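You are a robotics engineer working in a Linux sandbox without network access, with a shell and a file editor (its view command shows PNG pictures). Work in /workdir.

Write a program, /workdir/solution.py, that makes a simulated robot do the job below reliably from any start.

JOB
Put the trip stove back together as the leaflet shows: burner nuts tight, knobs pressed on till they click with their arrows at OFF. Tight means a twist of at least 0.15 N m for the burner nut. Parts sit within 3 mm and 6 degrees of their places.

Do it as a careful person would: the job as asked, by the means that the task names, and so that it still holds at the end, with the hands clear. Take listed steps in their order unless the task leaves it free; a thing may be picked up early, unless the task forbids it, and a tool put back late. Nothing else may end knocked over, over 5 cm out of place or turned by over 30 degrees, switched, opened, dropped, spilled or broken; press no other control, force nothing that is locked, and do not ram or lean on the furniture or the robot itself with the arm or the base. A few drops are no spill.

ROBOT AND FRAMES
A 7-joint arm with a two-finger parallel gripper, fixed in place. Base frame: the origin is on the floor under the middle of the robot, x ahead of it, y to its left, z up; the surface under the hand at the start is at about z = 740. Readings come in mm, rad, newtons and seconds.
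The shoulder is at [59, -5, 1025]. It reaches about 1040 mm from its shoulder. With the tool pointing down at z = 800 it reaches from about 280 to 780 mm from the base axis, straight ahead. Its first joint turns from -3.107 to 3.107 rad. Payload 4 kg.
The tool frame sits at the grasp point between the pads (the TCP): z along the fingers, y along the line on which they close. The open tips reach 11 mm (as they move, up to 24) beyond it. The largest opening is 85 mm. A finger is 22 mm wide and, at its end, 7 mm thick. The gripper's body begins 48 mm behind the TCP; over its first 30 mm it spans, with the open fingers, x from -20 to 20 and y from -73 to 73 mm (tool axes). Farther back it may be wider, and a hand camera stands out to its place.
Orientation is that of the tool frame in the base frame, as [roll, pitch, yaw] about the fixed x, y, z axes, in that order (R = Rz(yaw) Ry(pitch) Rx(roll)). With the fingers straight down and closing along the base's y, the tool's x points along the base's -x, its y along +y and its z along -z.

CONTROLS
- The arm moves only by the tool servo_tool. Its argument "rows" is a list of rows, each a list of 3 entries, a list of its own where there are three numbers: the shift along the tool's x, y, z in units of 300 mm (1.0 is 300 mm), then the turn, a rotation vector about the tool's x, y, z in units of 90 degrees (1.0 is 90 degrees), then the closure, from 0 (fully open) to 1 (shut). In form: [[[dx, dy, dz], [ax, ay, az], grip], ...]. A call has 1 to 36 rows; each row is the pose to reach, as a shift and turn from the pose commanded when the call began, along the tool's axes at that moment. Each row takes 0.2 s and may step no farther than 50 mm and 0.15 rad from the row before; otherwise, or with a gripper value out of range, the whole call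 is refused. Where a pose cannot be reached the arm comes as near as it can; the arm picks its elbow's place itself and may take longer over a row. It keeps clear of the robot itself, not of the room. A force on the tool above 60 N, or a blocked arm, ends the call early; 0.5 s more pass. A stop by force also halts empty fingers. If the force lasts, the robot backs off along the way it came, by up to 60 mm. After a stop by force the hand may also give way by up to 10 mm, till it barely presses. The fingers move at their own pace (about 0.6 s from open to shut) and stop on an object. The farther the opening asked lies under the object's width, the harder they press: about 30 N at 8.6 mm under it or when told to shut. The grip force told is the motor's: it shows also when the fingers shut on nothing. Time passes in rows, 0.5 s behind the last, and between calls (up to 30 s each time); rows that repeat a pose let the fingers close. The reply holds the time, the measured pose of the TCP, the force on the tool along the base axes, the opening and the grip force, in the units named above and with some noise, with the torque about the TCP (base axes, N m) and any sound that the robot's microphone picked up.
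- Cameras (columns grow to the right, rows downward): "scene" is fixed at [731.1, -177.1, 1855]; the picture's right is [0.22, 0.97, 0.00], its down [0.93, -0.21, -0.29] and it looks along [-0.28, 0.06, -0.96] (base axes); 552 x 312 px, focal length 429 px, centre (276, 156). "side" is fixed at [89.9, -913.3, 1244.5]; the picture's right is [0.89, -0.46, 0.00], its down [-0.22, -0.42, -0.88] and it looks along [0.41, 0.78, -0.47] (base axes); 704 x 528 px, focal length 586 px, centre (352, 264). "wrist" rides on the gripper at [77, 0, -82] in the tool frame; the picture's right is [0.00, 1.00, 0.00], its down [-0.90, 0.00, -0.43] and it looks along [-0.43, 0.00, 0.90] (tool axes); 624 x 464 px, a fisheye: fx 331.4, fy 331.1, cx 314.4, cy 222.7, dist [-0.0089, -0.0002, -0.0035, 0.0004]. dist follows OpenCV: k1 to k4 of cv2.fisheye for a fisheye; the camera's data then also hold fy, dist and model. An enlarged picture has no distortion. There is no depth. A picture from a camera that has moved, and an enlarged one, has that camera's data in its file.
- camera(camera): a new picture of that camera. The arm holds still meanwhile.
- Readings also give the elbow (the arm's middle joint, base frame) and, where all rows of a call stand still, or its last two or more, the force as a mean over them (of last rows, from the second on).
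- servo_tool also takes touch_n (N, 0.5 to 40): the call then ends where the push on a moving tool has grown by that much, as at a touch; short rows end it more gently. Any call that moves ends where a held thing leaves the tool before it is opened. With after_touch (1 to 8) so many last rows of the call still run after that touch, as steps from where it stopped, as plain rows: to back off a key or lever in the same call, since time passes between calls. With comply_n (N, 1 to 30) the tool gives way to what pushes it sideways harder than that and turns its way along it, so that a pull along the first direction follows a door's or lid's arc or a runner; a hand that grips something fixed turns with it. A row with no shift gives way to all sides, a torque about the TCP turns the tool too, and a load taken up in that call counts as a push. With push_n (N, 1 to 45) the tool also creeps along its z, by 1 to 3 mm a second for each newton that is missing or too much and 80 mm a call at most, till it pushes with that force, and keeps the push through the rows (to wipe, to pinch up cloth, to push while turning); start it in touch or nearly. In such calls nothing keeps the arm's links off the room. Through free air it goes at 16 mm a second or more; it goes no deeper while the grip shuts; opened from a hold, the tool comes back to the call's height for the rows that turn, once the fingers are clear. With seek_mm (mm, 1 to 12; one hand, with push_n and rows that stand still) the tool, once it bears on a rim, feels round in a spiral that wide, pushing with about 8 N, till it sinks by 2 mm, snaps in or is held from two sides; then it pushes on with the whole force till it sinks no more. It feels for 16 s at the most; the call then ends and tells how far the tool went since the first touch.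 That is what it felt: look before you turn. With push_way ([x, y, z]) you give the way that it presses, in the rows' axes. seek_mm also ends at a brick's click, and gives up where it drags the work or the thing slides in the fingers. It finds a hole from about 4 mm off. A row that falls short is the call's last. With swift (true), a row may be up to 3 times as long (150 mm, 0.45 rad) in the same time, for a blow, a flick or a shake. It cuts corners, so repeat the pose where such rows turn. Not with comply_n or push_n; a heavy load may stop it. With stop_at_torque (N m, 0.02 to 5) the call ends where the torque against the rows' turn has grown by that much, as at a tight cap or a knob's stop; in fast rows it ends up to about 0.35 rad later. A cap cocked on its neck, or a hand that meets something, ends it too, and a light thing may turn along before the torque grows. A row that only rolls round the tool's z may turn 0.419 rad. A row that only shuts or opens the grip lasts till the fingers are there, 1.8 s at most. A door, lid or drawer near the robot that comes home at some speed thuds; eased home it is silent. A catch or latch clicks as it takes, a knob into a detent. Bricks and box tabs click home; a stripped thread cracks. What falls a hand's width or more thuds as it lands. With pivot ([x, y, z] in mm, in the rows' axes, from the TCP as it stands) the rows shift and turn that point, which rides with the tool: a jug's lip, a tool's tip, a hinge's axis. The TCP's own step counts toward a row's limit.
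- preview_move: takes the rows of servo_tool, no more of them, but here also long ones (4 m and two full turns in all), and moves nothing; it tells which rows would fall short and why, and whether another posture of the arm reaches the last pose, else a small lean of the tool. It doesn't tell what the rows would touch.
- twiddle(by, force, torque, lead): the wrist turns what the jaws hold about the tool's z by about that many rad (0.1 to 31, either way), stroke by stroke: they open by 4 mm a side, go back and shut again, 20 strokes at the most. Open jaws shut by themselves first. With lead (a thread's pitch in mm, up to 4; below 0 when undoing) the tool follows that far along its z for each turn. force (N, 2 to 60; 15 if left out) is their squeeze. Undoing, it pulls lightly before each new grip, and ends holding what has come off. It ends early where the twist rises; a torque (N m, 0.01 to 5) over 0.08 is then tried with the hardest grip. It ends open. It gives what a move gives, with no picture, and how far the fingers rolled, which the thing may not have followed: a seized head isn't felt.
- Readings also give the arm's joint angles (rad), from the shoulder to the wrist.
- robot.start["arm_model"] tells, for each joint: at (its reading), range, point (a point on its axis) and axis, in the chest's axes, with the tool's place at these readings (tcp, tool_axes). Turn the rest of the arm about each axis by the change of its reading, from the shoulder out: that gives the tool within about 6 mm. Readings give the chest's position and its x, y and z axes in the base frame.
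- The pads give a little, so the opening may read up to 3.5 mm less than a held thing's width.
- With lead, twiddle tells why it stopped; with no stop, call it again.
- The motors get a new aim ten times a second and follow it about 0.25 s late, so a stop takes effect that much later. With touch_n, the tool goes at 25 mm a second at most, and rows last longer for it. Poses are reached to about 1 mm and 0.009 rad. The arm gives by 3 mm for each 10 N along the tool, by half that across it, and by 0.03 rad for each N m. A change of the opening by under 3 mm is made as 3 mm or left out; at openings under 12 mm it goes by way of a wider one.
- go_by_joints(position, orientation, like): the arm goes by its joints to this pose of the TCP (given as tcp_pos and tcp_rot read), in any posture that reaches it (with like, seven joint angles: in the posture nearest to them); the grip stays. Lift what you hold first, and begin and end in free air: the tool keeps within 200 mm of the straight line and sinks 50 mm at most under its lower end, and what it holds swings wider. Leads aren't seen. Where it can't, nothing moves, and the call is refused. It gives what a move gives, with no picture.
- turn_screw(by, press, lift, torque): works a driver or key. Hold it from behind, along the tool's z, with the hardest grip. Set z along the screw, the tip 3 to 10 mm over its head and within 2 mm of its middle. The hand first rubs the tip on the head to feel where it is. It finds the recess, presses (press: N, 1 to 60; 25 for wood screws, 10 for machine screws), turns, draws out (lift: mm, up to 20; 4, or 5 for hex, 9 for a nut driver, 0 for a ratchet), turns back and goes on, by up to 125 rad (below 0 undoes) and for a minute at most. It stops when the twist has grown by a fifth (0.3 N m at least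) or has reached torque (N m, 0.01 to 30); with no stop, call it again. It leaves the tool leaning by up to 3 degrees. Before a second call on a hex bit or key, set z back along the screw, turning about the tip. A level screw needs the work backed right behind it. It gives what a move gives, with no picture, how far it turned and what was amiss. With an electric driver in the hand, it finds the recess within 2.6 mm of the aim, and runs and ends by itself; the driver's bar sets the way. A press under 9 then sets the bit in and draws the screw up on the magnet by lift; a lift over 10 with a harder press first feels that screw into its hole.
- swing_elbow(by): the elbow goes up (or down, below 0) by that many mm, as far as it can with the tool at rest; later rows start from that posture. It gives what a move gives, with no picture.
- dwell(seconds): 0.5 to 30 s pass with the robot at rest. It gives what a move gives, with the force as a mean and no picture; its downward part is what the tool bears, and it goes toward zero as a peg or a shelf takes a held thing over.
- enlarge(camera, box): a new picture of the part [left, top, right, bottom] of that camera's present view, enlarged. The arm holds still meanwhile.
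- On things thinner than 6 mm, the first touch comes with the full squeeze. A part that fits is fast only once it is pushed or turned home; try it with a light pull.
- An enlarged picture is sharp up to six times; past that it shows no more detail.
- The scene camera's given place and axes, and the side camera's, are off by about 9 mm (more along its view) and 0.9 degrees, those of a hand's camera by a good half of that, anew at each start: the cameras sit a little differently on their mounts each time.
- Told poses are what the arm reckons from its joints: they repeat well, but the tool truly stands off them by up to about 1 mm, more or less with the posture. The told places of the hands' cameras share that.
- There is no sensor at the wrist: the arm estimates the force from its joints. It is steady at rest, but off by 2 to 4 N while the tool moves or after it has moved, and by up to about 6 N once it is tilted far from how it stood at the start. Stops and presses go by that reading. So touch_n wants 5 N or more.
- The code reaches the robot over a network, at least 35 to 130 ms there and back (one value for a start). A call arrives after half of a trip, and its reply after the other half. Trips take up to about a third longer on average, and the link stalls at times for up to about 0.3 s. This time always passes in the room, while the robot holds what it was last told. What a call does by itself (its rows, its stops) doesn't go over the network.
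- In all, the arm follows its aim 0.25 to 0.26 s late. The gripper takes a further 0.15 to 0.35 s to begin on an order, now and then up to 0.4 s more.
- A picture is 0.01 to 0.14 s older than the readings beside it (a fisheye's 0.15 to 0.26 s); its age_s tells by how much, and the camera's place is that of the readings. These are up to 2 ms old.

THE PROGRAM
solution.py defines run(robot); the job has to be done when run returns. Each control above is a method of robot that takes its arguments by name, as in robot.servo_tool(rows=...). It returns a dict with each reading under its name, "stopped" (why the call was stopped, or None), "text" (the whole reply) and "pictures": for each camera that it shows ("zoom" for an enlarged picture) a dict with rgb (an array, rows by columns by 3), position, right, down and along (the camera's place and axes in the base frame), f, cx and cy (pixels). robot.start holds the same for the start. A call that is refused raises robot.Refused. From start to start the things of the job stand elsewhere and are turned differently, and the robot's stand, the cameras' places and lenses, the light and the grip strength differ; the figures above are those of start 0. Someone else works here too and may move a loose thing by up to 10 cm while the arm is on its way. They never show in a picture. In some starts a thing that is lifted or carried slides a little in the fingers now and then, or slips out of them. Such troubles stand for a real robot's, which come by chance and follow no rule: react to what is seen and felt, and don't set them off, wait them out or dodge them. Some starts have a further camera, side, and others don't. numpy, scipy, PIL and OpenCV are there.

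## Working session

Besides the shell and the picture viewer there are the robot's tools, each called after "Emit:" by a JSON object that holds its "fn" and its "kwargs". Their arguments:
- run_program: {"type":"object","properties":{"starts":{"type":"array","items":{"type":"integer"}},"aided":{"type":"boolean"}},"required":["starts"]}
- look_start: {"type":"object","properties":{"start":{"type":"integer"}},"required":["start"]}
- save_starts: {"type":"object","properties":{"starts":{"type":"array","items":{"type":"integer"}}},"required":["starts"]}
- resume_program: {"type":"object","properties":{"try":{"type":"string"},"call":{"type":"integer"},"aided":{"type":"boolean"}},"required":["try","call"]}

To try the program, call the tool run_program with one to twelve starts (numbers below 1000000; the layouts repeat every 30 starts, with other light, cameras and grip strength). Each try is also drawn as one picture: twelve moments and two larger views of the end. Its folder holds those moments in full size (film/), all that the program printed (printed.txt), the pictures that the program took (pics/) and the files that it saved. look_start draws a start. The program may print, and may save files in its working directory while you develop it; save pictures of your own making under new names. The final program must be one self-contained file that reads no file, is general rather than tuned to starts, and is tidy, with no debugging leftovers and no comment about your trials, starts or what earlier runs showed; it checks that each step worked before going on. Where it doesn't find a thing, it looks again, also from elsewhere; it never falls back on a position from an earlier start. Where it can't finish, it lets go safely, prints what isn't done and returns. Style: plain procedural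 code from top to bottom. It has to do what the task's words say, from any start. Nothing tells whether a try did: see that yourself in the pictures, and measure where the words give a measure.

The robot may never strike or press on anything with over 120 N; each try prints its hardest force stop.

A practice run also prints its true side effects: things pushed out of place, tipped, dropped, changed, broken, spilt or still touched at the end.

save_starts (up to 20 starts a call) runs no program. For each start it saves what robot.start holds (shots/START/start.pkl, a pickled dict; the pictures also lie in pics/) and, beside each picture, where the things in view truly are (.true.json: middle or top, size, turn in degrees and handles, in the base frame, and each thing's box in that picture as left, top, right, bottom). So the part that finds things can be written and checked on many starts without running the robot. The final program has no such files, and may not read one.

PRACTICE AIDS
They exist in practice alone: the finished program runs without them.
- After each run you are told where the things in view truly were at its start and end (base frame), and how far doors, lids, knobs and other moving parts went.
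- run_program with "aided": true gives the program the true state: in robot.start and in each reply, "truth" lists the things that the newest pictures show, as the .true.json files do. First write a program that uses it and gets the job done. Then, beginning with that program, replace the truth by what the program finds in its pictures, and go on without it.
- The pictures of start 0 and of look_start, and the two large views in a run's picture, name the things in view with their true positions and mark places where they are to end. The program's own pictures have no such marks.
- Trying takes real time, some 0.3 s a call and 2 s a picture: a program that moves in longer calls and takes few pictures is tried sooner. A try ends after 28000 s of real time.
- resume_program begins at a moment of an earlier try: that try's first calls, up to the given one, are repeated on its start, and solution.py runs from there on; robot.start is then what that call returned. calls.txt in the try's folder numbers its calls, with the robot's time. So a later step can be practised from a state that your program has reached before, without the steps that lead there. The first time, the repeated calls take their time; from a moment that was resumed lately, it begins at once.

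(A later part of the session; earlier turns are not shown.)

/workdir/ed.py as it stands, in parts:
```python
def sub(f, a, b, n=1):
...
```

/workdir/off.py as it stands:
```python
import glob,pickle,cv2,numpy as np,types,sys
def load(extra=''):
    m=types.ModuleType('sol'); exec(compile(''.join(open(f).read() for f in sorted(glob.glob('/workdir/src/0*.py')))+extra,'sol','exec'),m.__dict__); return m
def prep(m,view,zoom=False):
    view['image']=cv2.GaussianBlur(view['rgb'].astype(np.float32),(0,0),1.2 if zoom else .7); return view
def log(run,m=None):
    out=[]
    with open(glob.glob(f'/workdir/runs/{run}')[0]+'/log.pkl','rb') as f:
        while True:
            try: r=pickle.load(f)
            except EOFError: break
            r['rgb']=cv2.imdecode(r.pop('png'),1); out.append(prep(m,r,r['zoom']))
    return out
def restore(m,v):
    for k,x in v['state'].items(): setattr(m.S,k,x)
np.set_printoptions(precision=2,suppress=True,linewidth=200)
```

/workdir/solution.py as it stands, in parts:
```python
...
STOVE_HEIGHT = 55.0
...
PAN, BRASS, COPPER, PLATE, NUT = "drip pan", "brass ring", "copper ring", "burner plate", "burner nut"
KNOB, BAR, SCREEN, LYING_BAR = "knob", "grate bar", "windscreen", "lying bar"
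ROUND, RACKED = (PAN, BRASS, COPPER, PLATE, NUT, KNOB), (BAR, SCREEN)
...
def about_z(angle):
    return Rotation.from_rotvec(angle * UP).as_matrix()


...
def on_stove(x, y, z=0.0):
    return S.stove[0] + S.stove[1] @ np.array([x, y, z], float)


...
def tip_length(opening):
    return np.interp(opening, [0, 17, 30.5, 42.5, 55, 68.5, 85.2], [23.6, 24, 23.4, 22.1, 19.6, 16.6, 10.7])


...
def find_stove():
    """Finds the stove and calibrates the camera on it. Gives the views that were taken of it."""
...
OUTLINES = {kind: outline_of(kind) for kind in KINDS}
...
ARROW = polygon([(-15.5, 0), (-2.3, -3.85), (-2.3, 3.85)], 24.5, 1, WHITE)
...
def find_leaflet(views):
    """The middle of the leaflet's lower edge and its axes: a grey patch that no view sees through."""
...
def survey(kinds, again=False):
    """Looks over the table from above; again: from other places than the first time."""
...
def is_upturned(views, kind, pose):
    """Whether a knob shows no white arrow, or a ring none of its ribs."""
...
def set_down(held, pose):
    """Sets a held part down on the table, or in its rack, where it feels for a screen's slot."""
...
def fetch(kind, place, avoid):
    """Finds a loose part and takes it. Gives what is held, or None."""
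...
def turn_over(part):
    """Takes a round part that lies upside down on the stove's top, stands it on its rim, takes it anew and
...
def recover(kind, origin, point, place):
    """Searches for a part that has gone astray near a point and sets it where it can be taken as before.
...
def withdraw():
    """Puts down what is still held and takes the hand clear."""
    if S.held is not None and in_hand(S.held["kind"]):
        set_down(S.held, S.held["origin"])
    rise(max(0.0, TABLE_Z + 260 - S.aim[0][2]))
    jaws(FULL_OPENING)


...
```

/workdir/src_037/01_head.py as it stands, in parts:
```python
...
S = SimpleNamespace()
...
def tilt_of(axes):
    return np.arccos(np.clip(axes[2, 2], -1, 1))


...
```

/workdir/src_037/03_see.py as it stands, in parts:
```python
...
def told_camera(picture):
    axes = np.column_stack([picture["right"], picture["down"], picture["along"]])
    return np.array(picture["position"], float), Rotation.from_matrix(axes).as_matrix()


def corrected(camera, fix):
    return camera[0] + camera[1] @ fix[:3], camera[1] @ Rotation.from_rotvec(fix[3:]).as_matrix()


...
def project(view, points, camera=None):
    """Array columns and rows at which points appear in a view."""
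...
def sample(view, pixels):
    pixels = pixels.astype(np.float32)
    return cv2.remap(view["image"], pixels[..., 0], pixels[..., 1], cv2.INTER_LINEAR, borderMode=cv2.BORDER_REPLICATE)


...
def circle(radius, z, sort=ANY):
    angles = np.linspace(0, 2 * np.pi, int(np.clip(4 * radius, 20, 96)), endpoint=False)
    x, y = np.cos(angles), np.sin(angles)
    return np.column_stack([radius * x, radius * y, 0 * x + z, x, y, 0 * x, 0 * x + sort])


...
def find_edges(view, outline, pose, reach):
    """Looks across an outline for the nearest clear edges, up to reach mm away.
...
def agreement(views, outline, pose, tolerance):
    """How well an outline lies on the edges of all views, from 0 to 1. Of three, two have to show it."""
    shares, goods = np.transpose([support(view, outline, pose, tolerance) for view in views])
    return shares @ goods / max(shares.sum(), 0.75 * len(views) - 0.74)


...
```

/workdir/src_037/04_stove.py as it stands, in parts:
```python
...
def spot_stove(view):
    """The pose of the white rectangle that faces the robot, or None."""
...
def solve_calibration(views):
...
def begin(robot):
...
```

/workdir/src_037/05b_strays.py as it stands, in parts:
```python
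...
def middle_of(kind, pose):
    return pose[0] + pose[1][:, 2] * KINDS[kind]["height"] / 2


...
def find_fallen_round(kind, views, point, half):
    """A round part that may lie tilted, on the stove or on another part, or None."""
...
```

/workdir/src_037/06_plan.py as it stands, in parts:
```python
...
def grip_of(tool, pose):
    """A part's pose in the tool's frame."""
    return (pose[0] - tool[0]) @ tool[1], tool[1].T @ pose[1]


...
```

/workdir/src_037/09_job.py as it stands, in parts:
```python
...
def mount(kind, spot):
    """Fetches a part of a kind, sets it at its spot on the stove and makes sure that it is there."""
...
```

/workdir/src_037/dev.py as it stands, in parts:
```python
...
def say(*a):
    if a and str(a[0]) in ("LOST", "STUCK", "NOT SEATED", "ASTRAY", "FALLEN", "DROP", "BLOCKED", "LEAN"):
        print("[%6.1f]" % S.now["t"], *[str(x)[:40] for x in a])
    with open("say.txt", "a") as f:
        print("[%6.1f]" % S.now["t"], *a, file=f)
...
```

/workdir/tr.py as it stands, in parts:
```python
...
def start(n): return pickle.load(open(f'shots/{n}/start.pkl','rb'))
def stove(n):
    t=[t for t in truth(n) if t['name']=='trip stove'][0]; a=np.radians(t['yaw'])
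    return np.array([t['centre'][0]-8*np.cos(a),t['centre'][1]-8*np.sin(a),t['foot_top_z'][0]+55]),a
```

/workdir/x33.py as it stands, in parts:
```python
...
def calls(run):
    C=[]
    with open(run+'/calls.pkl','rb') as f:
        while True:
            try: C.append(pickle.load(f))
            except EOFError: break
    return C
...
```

View /workdir/v/a.png

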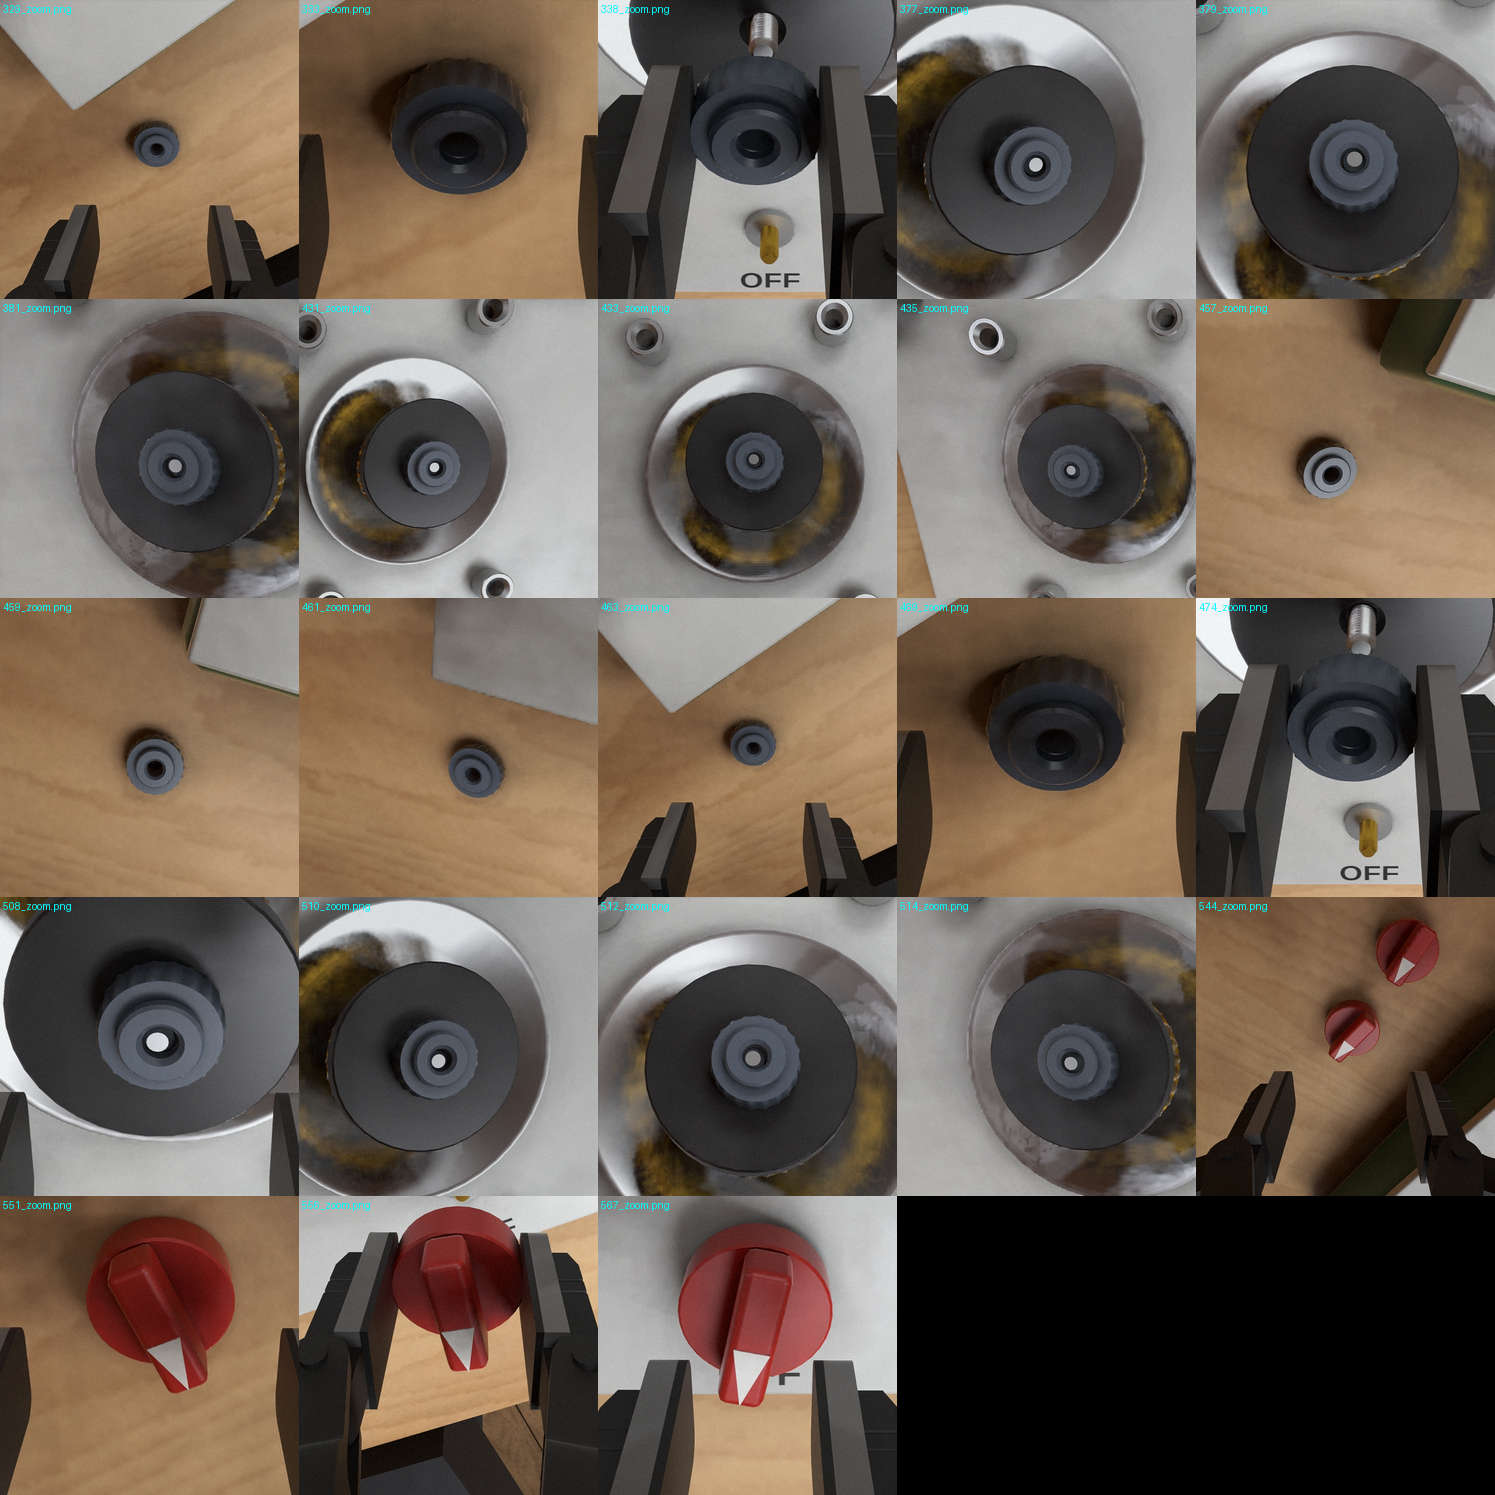

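```bash
cd /workdir; cat src/05b_strays.py; d=runs/037_start1055/pics; python3 mont.py v/a.png 5 0.48 $(ls $d/*.png | awk -F/ '{split($NF,a,"_"); if (a[1]>=190 && a[1]<=328 && $NF ~ /zoom/) print}' | head -25)
```

```text
# ---------------------------------------------------------------- finding a part that has fallen

def middle_of(kind, pose):
    return pose[0] + pose[1][:, 2] * KINDS[kind]["height"] / 2


def is_known(kind, pose):
    """Whether a pose is, near enough, that of a part which is on the lists."""
    return any(np.linalg.norm(middle_of(kind, pose) - middle_of(part["kind"], part["pose"])) < 9
               for part in S.loose + S.mounted if part["kind"] == kind)


def inside_stove(points):
    x, y, z = np.moveaxis((points - S.stove[0]) @ S.stove[1], -1, 0)
    return (abs(x) < 202) & (abs(y) < 117) & (z < -6)


def find_fallen_round(kind, views, point, half):
    """A round part that may lie tilted, on the stove or on another part, or None."""
    def judge(seed, tilt=(0, 0)):
        pose = shifted(seed["pose"], np.r_[0, 0, 0, tilt, 0.0])
        pose = fit(views, OUTLINES[kind], pose, (5, 5, 12, 0.2, 0.2, 0), (5, 2.5, 1.2))
        stray = not is_known(kind, pose) and any(right_colour(view, kind, pose) for view in views)
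        score = agreement(views, OUTLINES[kind], pose, 0.7) - 0.1 * tilt_of(pose[1])
        return dict(kind=kind, pose=pose, score=stray * score)

    seeds = []
    for view in views:
        for level in (0, 12, 55, 67, 79, 91):
            seeds += find_kind(view, kind, table_point(point) + level * UP, half, least=0.33)[:4]
    seeds = sorted((seed for seed in seeds if not is_known(kind, seed["pose"])), key=lambda seed: -judge(seed)["score"])
    tilts = (0, 0), (0.25, 0), (-0.25, 0), (0, 0.25), (0, -0.25)
    found = [judge(seed, tilt) for seed in seeds[:10] for tilt in tilts]
    return max((part for part in found if part["score"] > 0.5), key=lambda part: part["score"], default=None)


def is_upturned(views, kind, pose):
    """Whether a knob shows no white arrow, or a ring none of its ribs."""
    if kind == KNOB:
        colours = [colours_at(view, pose, circle(6, KINDS[KNOB]["height"])[:, :3]) for view in views]
        return np.median([max(seen[:, 1] / seen[:, 0], default=0.7) for seen in colours]) < 0.7
    if kind in (BRASS, COPPER):
        track = pose[0] + circle(0.72 * KINDS[kind]["half"][0], KINDS[kind]["height"])[:, :3] @ pose[1].T
        shades = [np.log(sample(view, project(view, track)[None])[0].mean(1) + 10) for view in views]
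        ribs = 2 * abs(np.fft.rfft(shades))[:, KINDS[kind]["ribs"]] / len(track)
        say("ribs", ribs * 100)
        return ribs.max() < 0.012
    return False


def iron_volume(views, corner, counts, cell):
    """For each cell of a block of space, how deep it lies in the dark grey patches of all views."""
    points = corner + cell * np.stack(np.meshgrid(*map(np.arange, counts), indexing="ij"), -1).reshape(-1, counts[2], 3)
    depths = []
    for view in views:
        red, green, blue = np.moveaxis((view["image"] + 6) / S.white, -1, 0)
        iron = ((blue > 0.85 * red) & (red > 0.85 * green) & (green < 0.55)).astype(np.uint8)
        depth = cv2.distanceTransform(iron, cv2.DIST_L2, 5) - cv2.distanceTransform(1 - iron, cv2.DIST_L2, 5)
        scale = np.linalg.norm(points - view["camera"][0], axis=-1) / view["f"]
        depth = sample(dict(image=depth), project(view, points)) * scale
        depths.append(np.where(in_sight(view, points), depth.clip(-12, 5), np.nan))
    seen = np.isfinite(depths).sum(0)
    volume = np.where(seen > 1, np.nansum(depths, 0) / np.maximum(seen, 1), -4)
    return np.where(inside_stove(points), -12, volume).reshape(counts), points.reshape(*counts, 3)


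def find_fallen_bar(views, point, half):
    """A bar that may lie anyhow, or None: many guesses, each bettered by small random steps."""
    cell, corner = 3.0, table_point(point) - [half + 80, half + 80, 3]
    volume, points = iron_volume(views, corner, (int((half + 80) / 1.5),) * 2 + (50,), cell)
    known = [footprint(part["kind"], part["pose"]) for part in S.loose + S.mounted if part["kind"] in (BAR, PLATE)]
    dark = np.argwhere(volume > -4)
    for box in known:
        places = points[tuple(dark.T)]
        volume[tuple(dark[(side_distance(places, [box])[:, 0] < 4) & (abs(places[:, 2] - box[6] + 6) < 26)].T)] = -4
    rail = np.array([[x, 0, 0] for x in np.linspace(-74, 74, 13)])
    shape = np.vstack([rail, [[x, 0, -z] for x in (-70, 70) for z in np.linspace(12, 54, 6)]])

    def scores(guesses, model):
        axes = Rotation.from_euler("xyz", guesses[:, 3:]).as_matrix()
        places = (guesses[:, None, :3] + model @ axes.transpose(0, 2, 1) - corner) / cell
        return map_coordinates(volume, np.moveaxis(places, -1, 0), order=1, cval=-12).mean(1)

    seeds, random = points[volume > 1.5], np.random.default_rng(0)
    if not len(seeds):
        return None
    guesses = np.hstack([random.choice(seeds, 150000), random.uniform([0, -0.7, 0], [0, 0.7, np.pi], (150000, 3))])
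    guesses = np.repeat(guesses[np.argsort(-scores(guesses, rail))[:250]], 12, 0)
    guesses[:, 3] = random.uniform(-np.pi, np.pi, len(guesses))
    for size in np.geomspace(7, 0.2, 120):
        noise = random.normal(size=guesses.shape) * (random.random(guesses.shape) < 0.4)
        others = guesses + size * noise * [1, 1, 1, 0.04, 0.015, 0.015]
        old, new = scores(guesses, shape), scores(others, shape)
        kept = np.argsort(-np.maximum(old, new))[:int(len(old) * 0.98)]
        guesses = np.where((new > old)[:, None], others, guesses)[kept]
    kind, axes = BAR, Rotation.from_euler("xyz", guesses[0, 3:]).as_matrix()
    if tilt_of(axes) > 0.85:
        side = np.copysign(1, axes[2, 1])
        kind, axes = LYING_BAR, axes @ [[-side, 0, 0], [0, 0, side], [0, 1, 0]]
    pose = guesses[0, :3] - (57 if kind == BAR else 5) * axes[:, 2], axes
    pose = fit(views, OUTLINES[kind], pose, (2, 2, 2, 0.15 * (kind != BAR), 0.03, 0.02), (4, 2.5, 1.5))
    score = agreement(views, OUTLINES[kind], pose, 1.0)
    real = score > 0.55 and not is_known(kind, pose) and not inside_stove(pose[0])
    return dict(kind=kind, pose=pose, score=score) if real else None


def unrolled(pose):
    """The pose of a lying bar, turned about its rail till fingers can come at it from above."""
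    along = pose[1][:, 0]
    across = np.cross(UP, along) / np.hypot(*along[:2])
    axes = np.column_stack([along, across, np.cross(along, across)])
    return middle_of(LYING_BAR, pose) - axes[:, 2] * KINDS[LYING_BAR]["height"] / 2, axes
```

View /workdir/v/a.png

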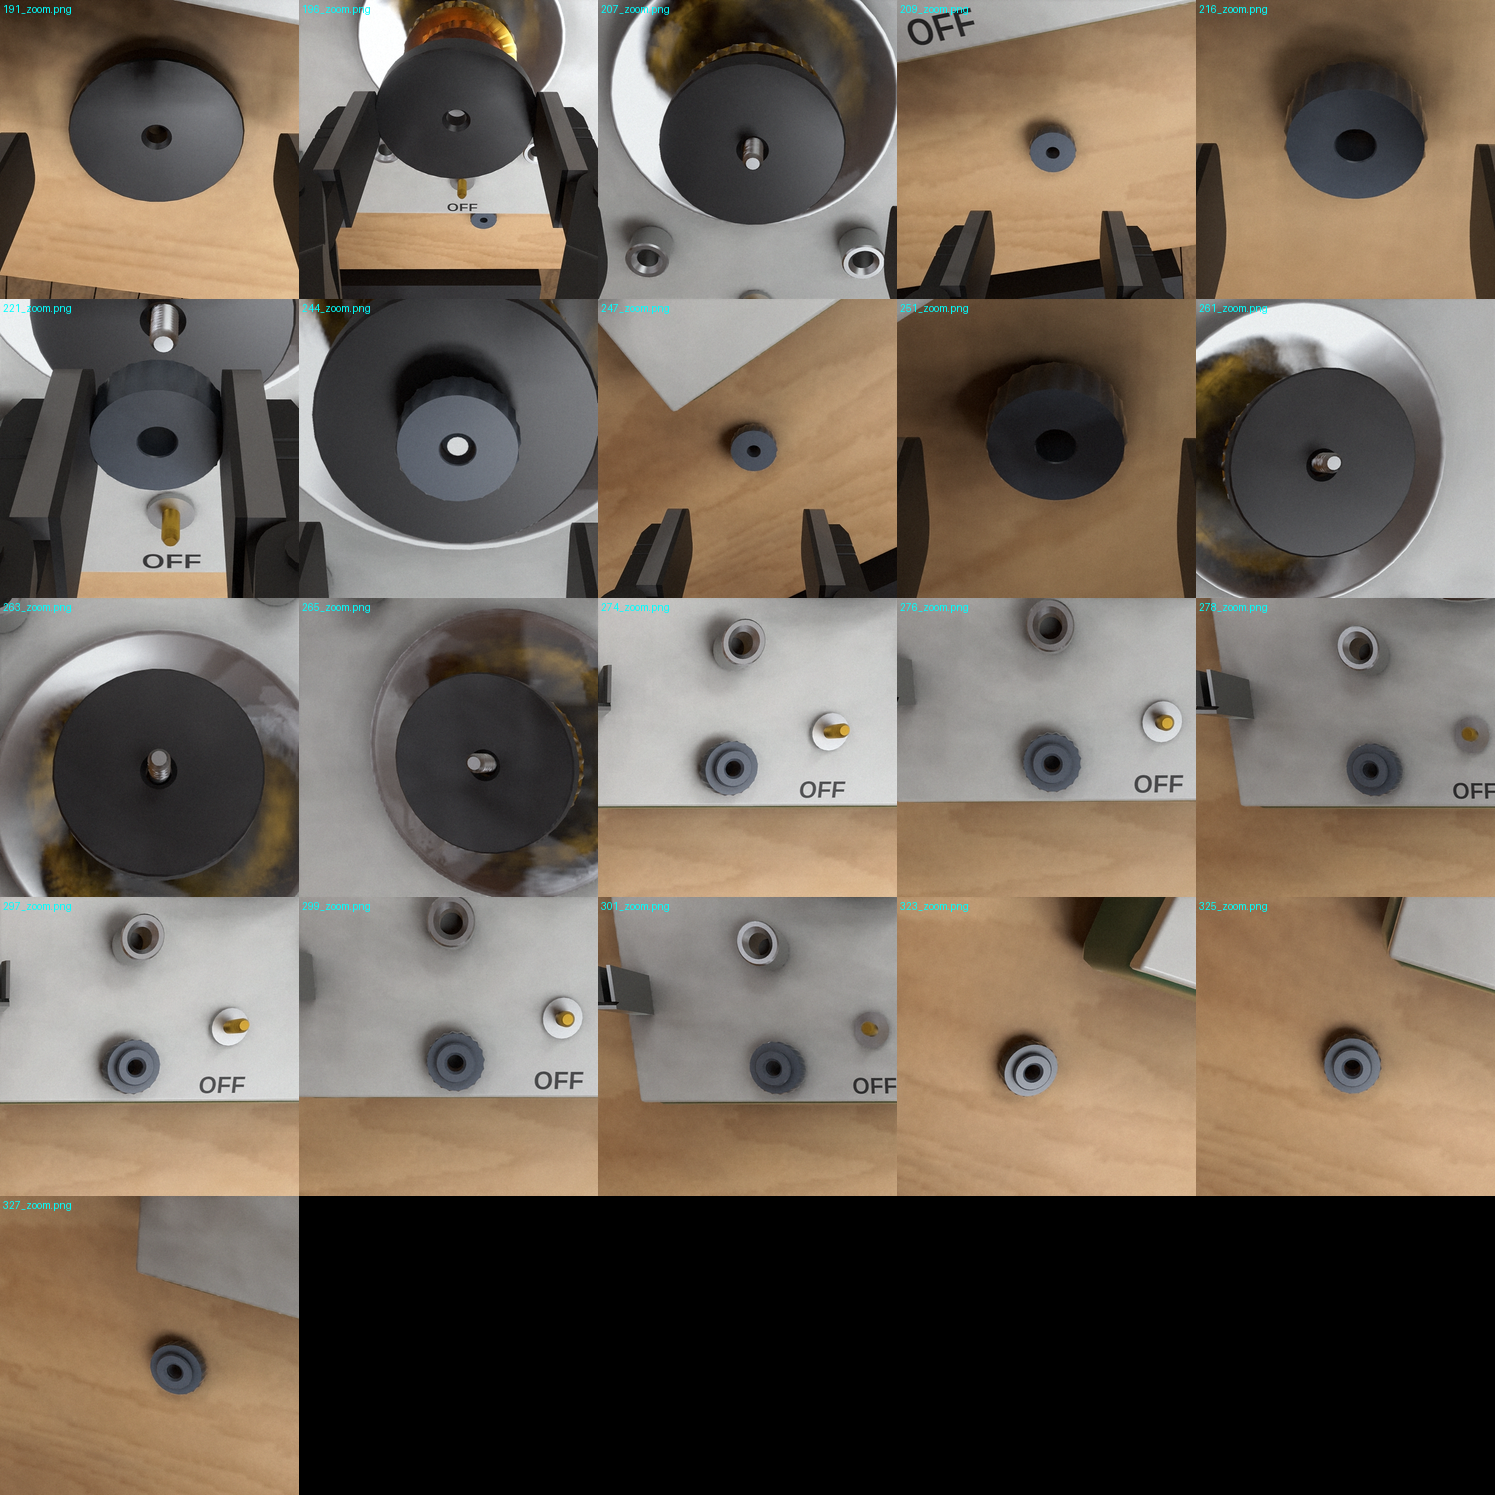

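```bash
cd /workdir; cat > nuts.py <<'E'
import sys,glob,json,numpy as np
from PIL import Image,ImageDraw
tiles=[]
for r in sorted(sum([glob.glob('runs/%s_*'%p) for p in sys.argv[1:]],[])):
    L=[l.split() for l in open(r+'/calls.txt')]
    pics=sorted((f for f in glob.glob(r+'/pics/*.png') if not f.split('/')[-1].startswith('000')),key=lambda f:int(f.split('/')[-1].split('_')[0]))
    shots=[i for i,l in enumerate(L) if l[3] in('camera','enlarge')]
    assert len(shots)==len(pics),(r,len(shots),len(pics))
    tw=[i for i,l in enumerate(L) if l[3]=='twiddle']
    after=sorted({min(k for k,s in enumerate(shots) if s>i) for i in tw})
    for k in after:
        im=Image.open(pics[k]).convert('RGB').resize((150,150),Image.LANCZOS)
        ImageDraw.Draw(im).text((2,2),r[-4:]+' n=%d'%sum(min(j for j,s in enumerate(shots) if s>i)==k for i in tw),fill=(0,255,255)); tiles.append(im)
W=Image.new('RGB',(1500,150*((len(tiles)+9)//10)))
for k,t in enumerate(tiles): W.paste(t,(k%10*150,k//10*150))
W.save('v/a.png')
E
python3 nuts.py 032 034 037; cat src/t7.py drops.py
```

```text
def run(robot):
    begin(robot)
    views = find_stove()
    S.leaflet = (on_stove(0, 140, -STOVE_HEIGHT), S.stove[1]), 330
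    find_leaflet(views + survey(ROUND + RACKED))
    rng = np.random.default_rng(int(abs(robot.start["pictures"]["wrist"]["rgb"].astype(int).sum())))
    bench = on_stove(0, -85), S.stove[1] @ about_z(np.pi / 2)
    for kind in (KNOB, COPPER, [BRASS, KNOB][int(rng.integers(2))]):
        held = None
        for _ in range(3):
            held = held or fetch(kind, bench, [])
        if held is None:
            continue
        set_down(held, bench)
        height = KINDS[kind]["height"]
        KINDS[kind]["height"] = KINDS[kind]["circles"][0][1]
        turn_over(dict(kind=kind, pose=bench, fallen=True))
        KINDS[kind]["height"] = height
        point = bench[0]
        if kind != KNOB and rng.random() < 0.5:
            part = find_fallen(kind, [point])
            if part:
                part.update(fallen=True)
                plan = plan_grasp(part, held["origin"])
                h = grasp(part, plan)
                if h:
                    set_down(h, plan[3])
                    point = plan[3][0]
        say("DROP", kind)
        n = len(S.loose)
        recover(kind, held["origin"], bench, point)
        say("DROP recovered", kind, len(S.loose) - n)
        print("recovered", kind, len(S.loose) - n)
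    withdraw()
import off,glob,os,pickle,numpy as np,cv2
M=off.load()
NAME={M.PAN:'pan',M.BRASS:'brass',M.COPPER:'copper',M.PLATE:'plate',M.BAR:'bar',M.SCREEN:'screen'}
def build():
    out=[]
    for run in sorted(glob.glob('runs/021_*')):
        L=off.log(os.path.basename(run))
        idx=[i for i,v in enumerate(L) if v['tag']=='dropped']
        for n in range(0,len(idx),3):
            V=[L[i] for i in idx[n:n+3]]
            kind,point,origin,k=V[0]['state']['dropped']
            before=L[idx[n]-1]['truth']; t=None
            if kind in NAME:
                seen={tuple(x['centre']):x for v in V+L[idx[n]+3:idx[n]+4] for x in v['truth'] if NAME[kind] in x['name']}
                others=[x for v in L[:idx[n]] for x in v['truth'] if NAME[kind] in x['name'] and np.linalg.norm(np.array(x['centre'][:2])-origin[0][:2])>12]
                c=[x for x in seen.values() if not any(np.linalg.norm(np.array(x['centre'])-o['centre'])<4 for o in others)]
                t=min(c,key=lambda x:np.linalg.norm(np.array(x['centre'][:2])-point[:2])) if c else None
            for v in V: v.pop('image')
            out.append(dict(run=os.path.basename(run)[9:],kind=kind,point=point,origin=origin,k=k,views=V,truth=t))
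    pickle.dump(out,open('drops.pkl','wb'))
def load():
    D=pickle.load(open('/workdir/drops.pkl','rb'))
    for d in D:
        for v in d['views']: off.prep(None,v)
    return D
if __name__=='__main__':
    build(); D=load()
    print(D[0]['truth'])
    for kind in NAME:
        print(kind,' '.join('%s/%d'%((d['truth']['tilt'],d['truth']['centre'][2]-740) if d['truth'] else ('?',0)) for d in D if d['kind']==kind))
```

View /workdir/v/a.png

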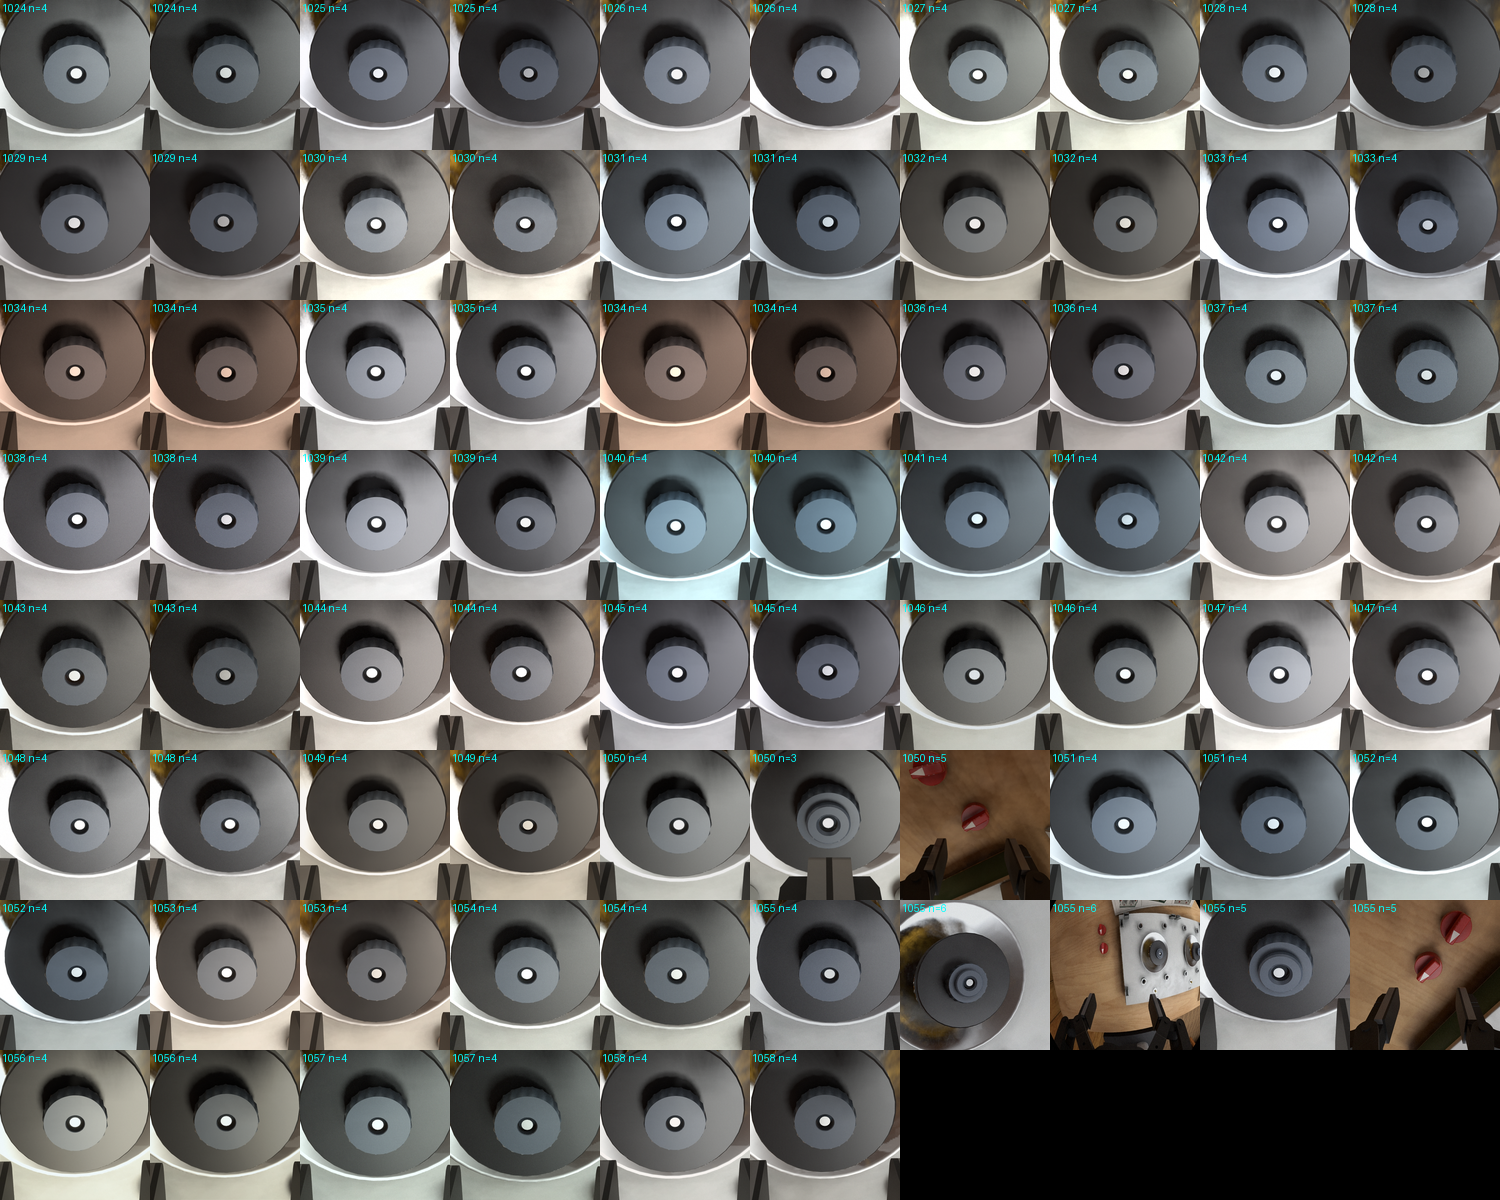

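```bash
cd /workdir; cat > x58.py <<'E'
import off,numpy as np,cv2,json,pickle,types,glob,drops,os
from PIL import Image,ImageDraw
m=off.load('\ndef say(*a): pass\n')
def loadrun(run):
    d='runs/%s/pics/'%run
    st=pickle.load(open('shots/0/start.pkl','rb')); m.begin(types.SimpleNamespace(start=st))
    v0=json.load(open(d+'000_wrist.json')); 
    def V(f,op=85):
        v=json.load(open(f[:-4]+'.json')); v['rgb']=cv2.imread(f)[...,::-1].copy()
        v['camera']=m.told_camera(v); ax=v['camera'][1]@m.S.mount[1].T
        v['tool']=v['camera'][0]-ax@m.S.mount[0],ax; v['opening']=op
        return off.prep(m,v,'zoom' in f)
    fs=sorted((f for f in glob.glob(d+'*.png') if '/000' not in f),key=lambda f:int(f.split('/')[-1].split('_')[0]))
    m.S.stove=m.spot_stove(V(fs[0])); views=[V(f) for f in fs[1:6]]
    q=m.solve_calibration(views)
    bare = np.array([[x, y, 0] for x in (-180, -20, 20, 180) for y in (-30, 0, 30, 55)])
    m.S.white = np.median(m.sample(views[0], m.project(views[0], m.S.stove[0] + bare @ m.S.stove[1].T)[None])[0], axis=0)
    print(run,q)
    return fs,V
def centre(views):
    A=np.zeros((3,3));b=np.zeros(3)
    for v in views:
        e,ax=m.corrected(v['camera'],m.S.fix); h,w=v['rgb'].shape[:2]
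        r=ax@np.array([(w/2-v['cx'])/v['f'],(h/2-v['cy'])/v['f'],1]); r/=np.linalg.norm(r); P=np.eye(3)-np.outer(r,r); A+=P;b+=P@e
    return np.linalg.solve(A,b)
if __name__=='__main__':
  out=[]
  for run in ('037_start1055','037_start1050','034_start1045'):
    fs,V=loadrun(run)
    k=['zoom' in f for f in fs]
    for i in range(6,len(fs)-5):
        if k[i:i+6]==[False]*3+[True]*3:
            views=[V(f) for f in fs[i+3:i+6]]; c=centre(views)
            p=m.find_fallen_round(m.NUT,views,c,25)
            print(fs[i+3][-12:],p and (m.grip_of(m.S.stove,p['pose'])[0],round(p['score'],2)))
            if p: out.append((run,views,p,dict(vars(m.S),robot=None,now=None)))
  for d in drops.load():
    if d['kind']==m.NUT:
        off.restore(m,d['views'][0]); p=m.find_fallen_round(m.NUT,d['views'],d['point'],190)
        print(d['run'],p and round(p['score'],2),'zoom',d['views'][0]['zoom'])
        if p: out.append((d['run'],d['views'],p,d['views'][0]['state']))
  pickle.dump(out,open('nutviews.pkl','wb'))
E
python3 x58.py
```

```text
037_start1055 0.9223061834486739
274_zoom.png (array([-140.04, -105.69,   -2.25]), np.float64(0.92))
297_zoom.png (array([-138.89, -106.69,   -2.16]), np.float64(0.92))
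323_zoom.png (array([-206.8 , -169.25,  -57.65]), np.float64(0.9))
431_zoom.png (array([-94.94,  14.64,  37.32]), np.float64(0.87))
457_zoom.png (array([-205.85, -168.14,  -57.29]), np.float64(0.91))
037_start1050 0.8749167565126816
034_zoom.png None
090_zoom.png None
312_zoom.png (array([-146.96, -180.94,  -57.63]), np.float64(0.88))
034_start1045 0.9223415031379633
034_zoom.png None
292_zoom.png (array([-111.73, -226.25,  -54.  ]), np.float64(0.96))
0 0.79 zoom False
0 0.79 zoom False
10 0.74 zoom False
10 0.8 zoom False
11 0.73 zoom False
11 0.75 zoom False
12 0.77 zoom False
14 0.89 zoom False
14 0.89 zoom False
17 0.79 zoom False
17 0.87 zoom False
2 0.81 zoom False
2 0.88 zoom False
20 0.84 zoom False
20 0.9 zoom False
3 0.94 zoom False
5 0.77 zoom False
8 None zoom False
9 0.81 zoom False
```

```bash
cd /workdir; cat > x59.py <<'E'
import off,numpy as np,cv2,pickle
from PIL import Image,ImageDraw
m=off.load('\ndef say(*a): pass\n')
D=pickle.load(open('nutviews.pkl','rb')); tiles=[]
for run,views,p,st in D:
    for k,x in st.items(): setattr(m.S,k,x)
    best=max(((m.agreement(views,m.circle(r,z),p['pose'],0.35),r,z) for r in np.arange(7,9.3,.2) for z in np.arange(10.5,15,.5)))
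    cs=[np.median(m.find_edges(v,m.circle(8.1,13),p['pose'],0.8)[3]) for v in views]
    print(run,'%.2f r %.1f z %.1f'%best,'fixed %.2f'%m.agreement(views,m.circle(8.1,13),p['pose'],0.6),np.array(cs),'tilt %.0f'%np.degrees(m.tilt_of(p['pose'][1])))
    for v in views[:2]:
        c=m.project(v,m.middle_of(m.NUT,p['pose'])); s=v['f']*20/np.linalg.norm(v['camera'][0]-p['pose'][0])
        im=Image.fromarray(v['rgb']).crop([int(x) for x in (*(c-s),*(c+s))]).resize((120,120),Image.LANCZOS); ImageDraw.Draw(im).text((2,2),run[-4:],fill=(0,255,255)); tiles.append(im)
W=Image.new('RGB',(1200,120*((len(tiles)+9)//10)))
for k,t in enumerate(tiles): W.paste(t,(k%10*120,k//10*120))
W.save('v/a.png')
E
python3 x59.py
```

```text
037_start1055 0.79 r 7.4 z 13.5 fixed 0.26 [0.16 0.09 0.09] tilt 1
037_start1055 0.89 r 7.6 z 12.5 fixed 0.28 [0.14 0.1  0.1 ] tilt 1
037_start1055 0.89 r 7.6 z 13.0 fixed 0.67 [0.28 0.17 0.11] tilt 1
037_start1055 0.80 r 7.6 z 13.0 fixed 0.50 [0.11 0.1  0.12] tilt 1
037_start1055 0.75 r 7.4 z 12.5 fixed 0.58 [0.24 0.15 0.08] tilt 4
037_start1050 0.84 r 7.4 z 13.0 fixed 0.62 [0.21 0.16 0.08] tilt 0
034_start1045 0.13 r 9.2 z 14.5 fixed 0.00 [0. 0. 0.] tilt 0
0 0.09 r 9.2 z 14.5 fixed 0.00 [0. 0. 0.] tilt 5
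0 0.22 r 9.0 z 14.5 fixed 0.00 [0. 0. 0.] tilt 4
10 0.10 r 9.2 z 14.0 fixed 0.00 [0.01 0.01 0.01] tilt 7
10 0.11 r 9.0 z 14.5 fixed 0.00 [0.01 0.01 0.01] tilt 6
11 0.00 r 9.2 z 14.5 fixed 0.00 [0. 0. 0.] tilt 11
11 0.11 r 9.2 z 14.5 fixed 0.00 [0.01 0.   0.01] tilt 13
12 0.08 r 9.2 z 14.0 fixed 0.00 [0.01 0.01 0.  ] tilt 6
14 0.11 r 9.2 z 14.5 fixed 0.00 [0. 0. 0.] tilt 2
14 0.07 r 9.2 z 14.5 fixed 0.00 [0.   0.01 0.01] tilt 1
17 0.06 r 9.2 z 14.5 fixed 0.00 [0. 0. 0.] tilt 5
17 0.03 r 9.2 z 14.5 fixed 0.00 [0. 0. 0.] tilt 1
2 0.39 r 7.2 z 12.5 fixed 0.19 [0.07 0.06 0.08] tilt 6
2 0.33 r 7.6 z 11.0 fixed 0.35 [0.05 0.09 0.06] tilt 12
20 0.07 r 9.2 z 14.5 fixed 0.00 [0. 0. 0.] tilt 5
20 0.10 r 9.2 z 14.5 fixed 0.00 [0.01 0.01 0.01] tilt 1
3 0.09 r 9.2 z 14.5 fixed 0.00 [0.01 0.01 0.02] tilt 1
5 0.14 r 9.2 z 10.5 fixed 0.00 [0.01 0.   0.01] tilt 12
9 0.05 r 9.2 z 14.5 fixed 0.00 [0.01 0.   0.  ] tilt 7
```

View /workdir/v/a.png

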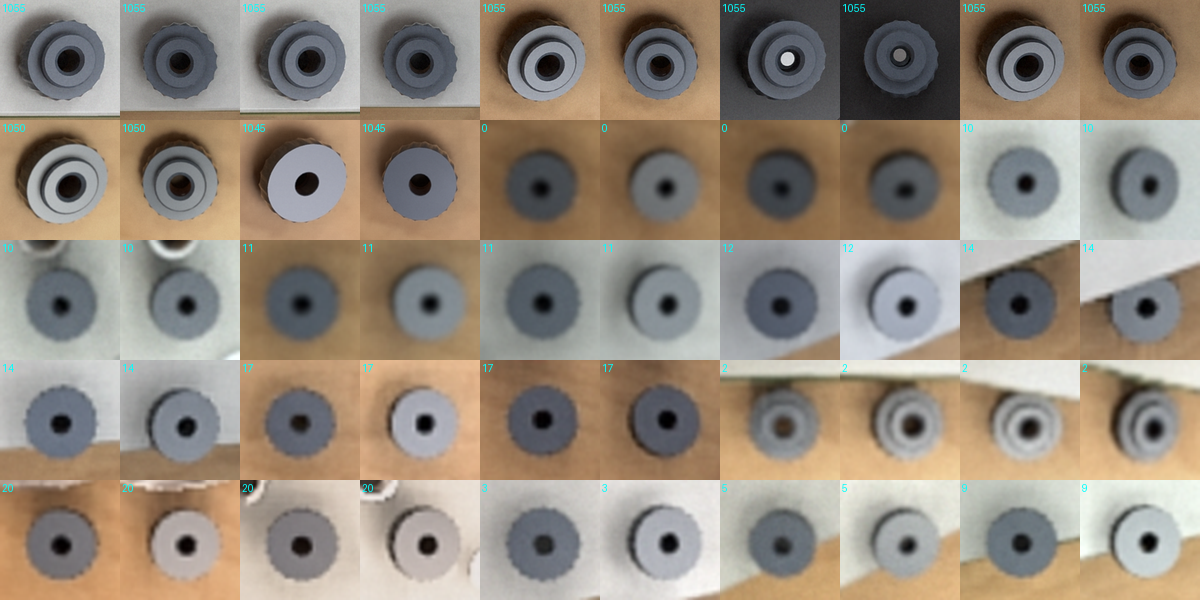

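```bash
cd /workdir; cat > e45.py <<'E'
from ed import sub
sub('05b_','''    """Whether a knob shows no white arrow, or a ring none of its ribs."""
''','''    """Whether a knob shows no white arrow, a ring none of its ribs, or a nut its collar."""
    if kind == NUT:
        contrast = np.concatenate([find_edges(view, NUT_COLLAR, pose, 1.0)[3] for view in views])
        say("collar", len(contrast) and np.median(contrast))
        return len(contrast) > 0 and np.median(contrast) > 0.035
''')
sub('05_','''KNOB_OUTLINE = np.vstack([OUTLINES[KNOB], ARROW])
''','''KNOB_OUTLINE = np.vstack([OUTLINES[KNOB], ARROW])
NUT_COLLAR = circle(7.5, 13)
''')
sub('09_','''    again, tipped = [(middle - (tip_length(width) - 8) * axes[:, 2], axes) for axes in (steep, shallow)]
''','''    depth = tip_length(width) - min(8, radius - 7.5)
    again, tipped = [(middle - depth * axes[:, 2], axes) for axes in (steep, shallow)]
''')
sub('07_','''    return seen if score > (0.55 if thorough else 0.4) else None
''','''    if thorough:
        return seen if score > 0.55 and not is_upturned(views, kind, seen) else None
    return seen if score > 0.4 else None
''')
E
python3 e45.py; cat > x60.py <<'E'
import off,numpy as np,pickle
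m=off.load('\ndef say(*a): print("%.3f"%a[1],end=" ")\n')
for run,views,p,st in pickle.load(open('nutviews.pkl','rb')):
    for k,x in st.items(): setattr(m.S,k,x)
    print(run[-4:],m.is_upturned(views,m.NUT,p['pose']),end=' | ')
E
python3 x60.py; cat > src/t12.py <<'E'
def run(robot):
    begin(robot)
    views = find_stove()
    S.leaflet = (on_stove(0, 140, -STOVE_HEIGHT), S.stove[1]), 330
    find_leaflet(views + survey(ROUND + RACKED))
    bench = on_stove(0, -85), S.stove[1] @ about_z(np.pi / 2)
    for kind in (NUT, NUT, PLATE):
        held = None
        for _ in range(3):
            held = held or fetch(kind, bench, [])
        if held is None:
            continue
        set_down(held, bench)
        turn_over(dict(kind=kind, pose=bench, fallen=True))
        say("DROP", kind)
        n = len(S.loose)
        recover(kind, held["origin"], bench[0], bench)
        print("recovered", kind, len(S.loose) - n)
    withdraw()
E
cat src/0*.py src/dev.py src/t12.py > solution.py
```

```text
0.104 1055 True | 0.102 1055 True | 0.170 1055 True | 0.111 1055 True | 0.167 1055 True | 0.152 1050 True | 0.003 1045 False | 0.000 0 False | 0.000 0 False | 0.009 10 False | 0.009 10 False | 0.000 11 False | 0.006 11 False | 0.007 12 False | 0.009 14 False | 0.007 14 False | 0.005 17 False | 0.007 17 False | 0.079 2 True | 0.075 2 True | 0.006 20 False | 0.009 20 False | 0.011 3 False | 0.009 5 False | 0.008 9 False | 
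```

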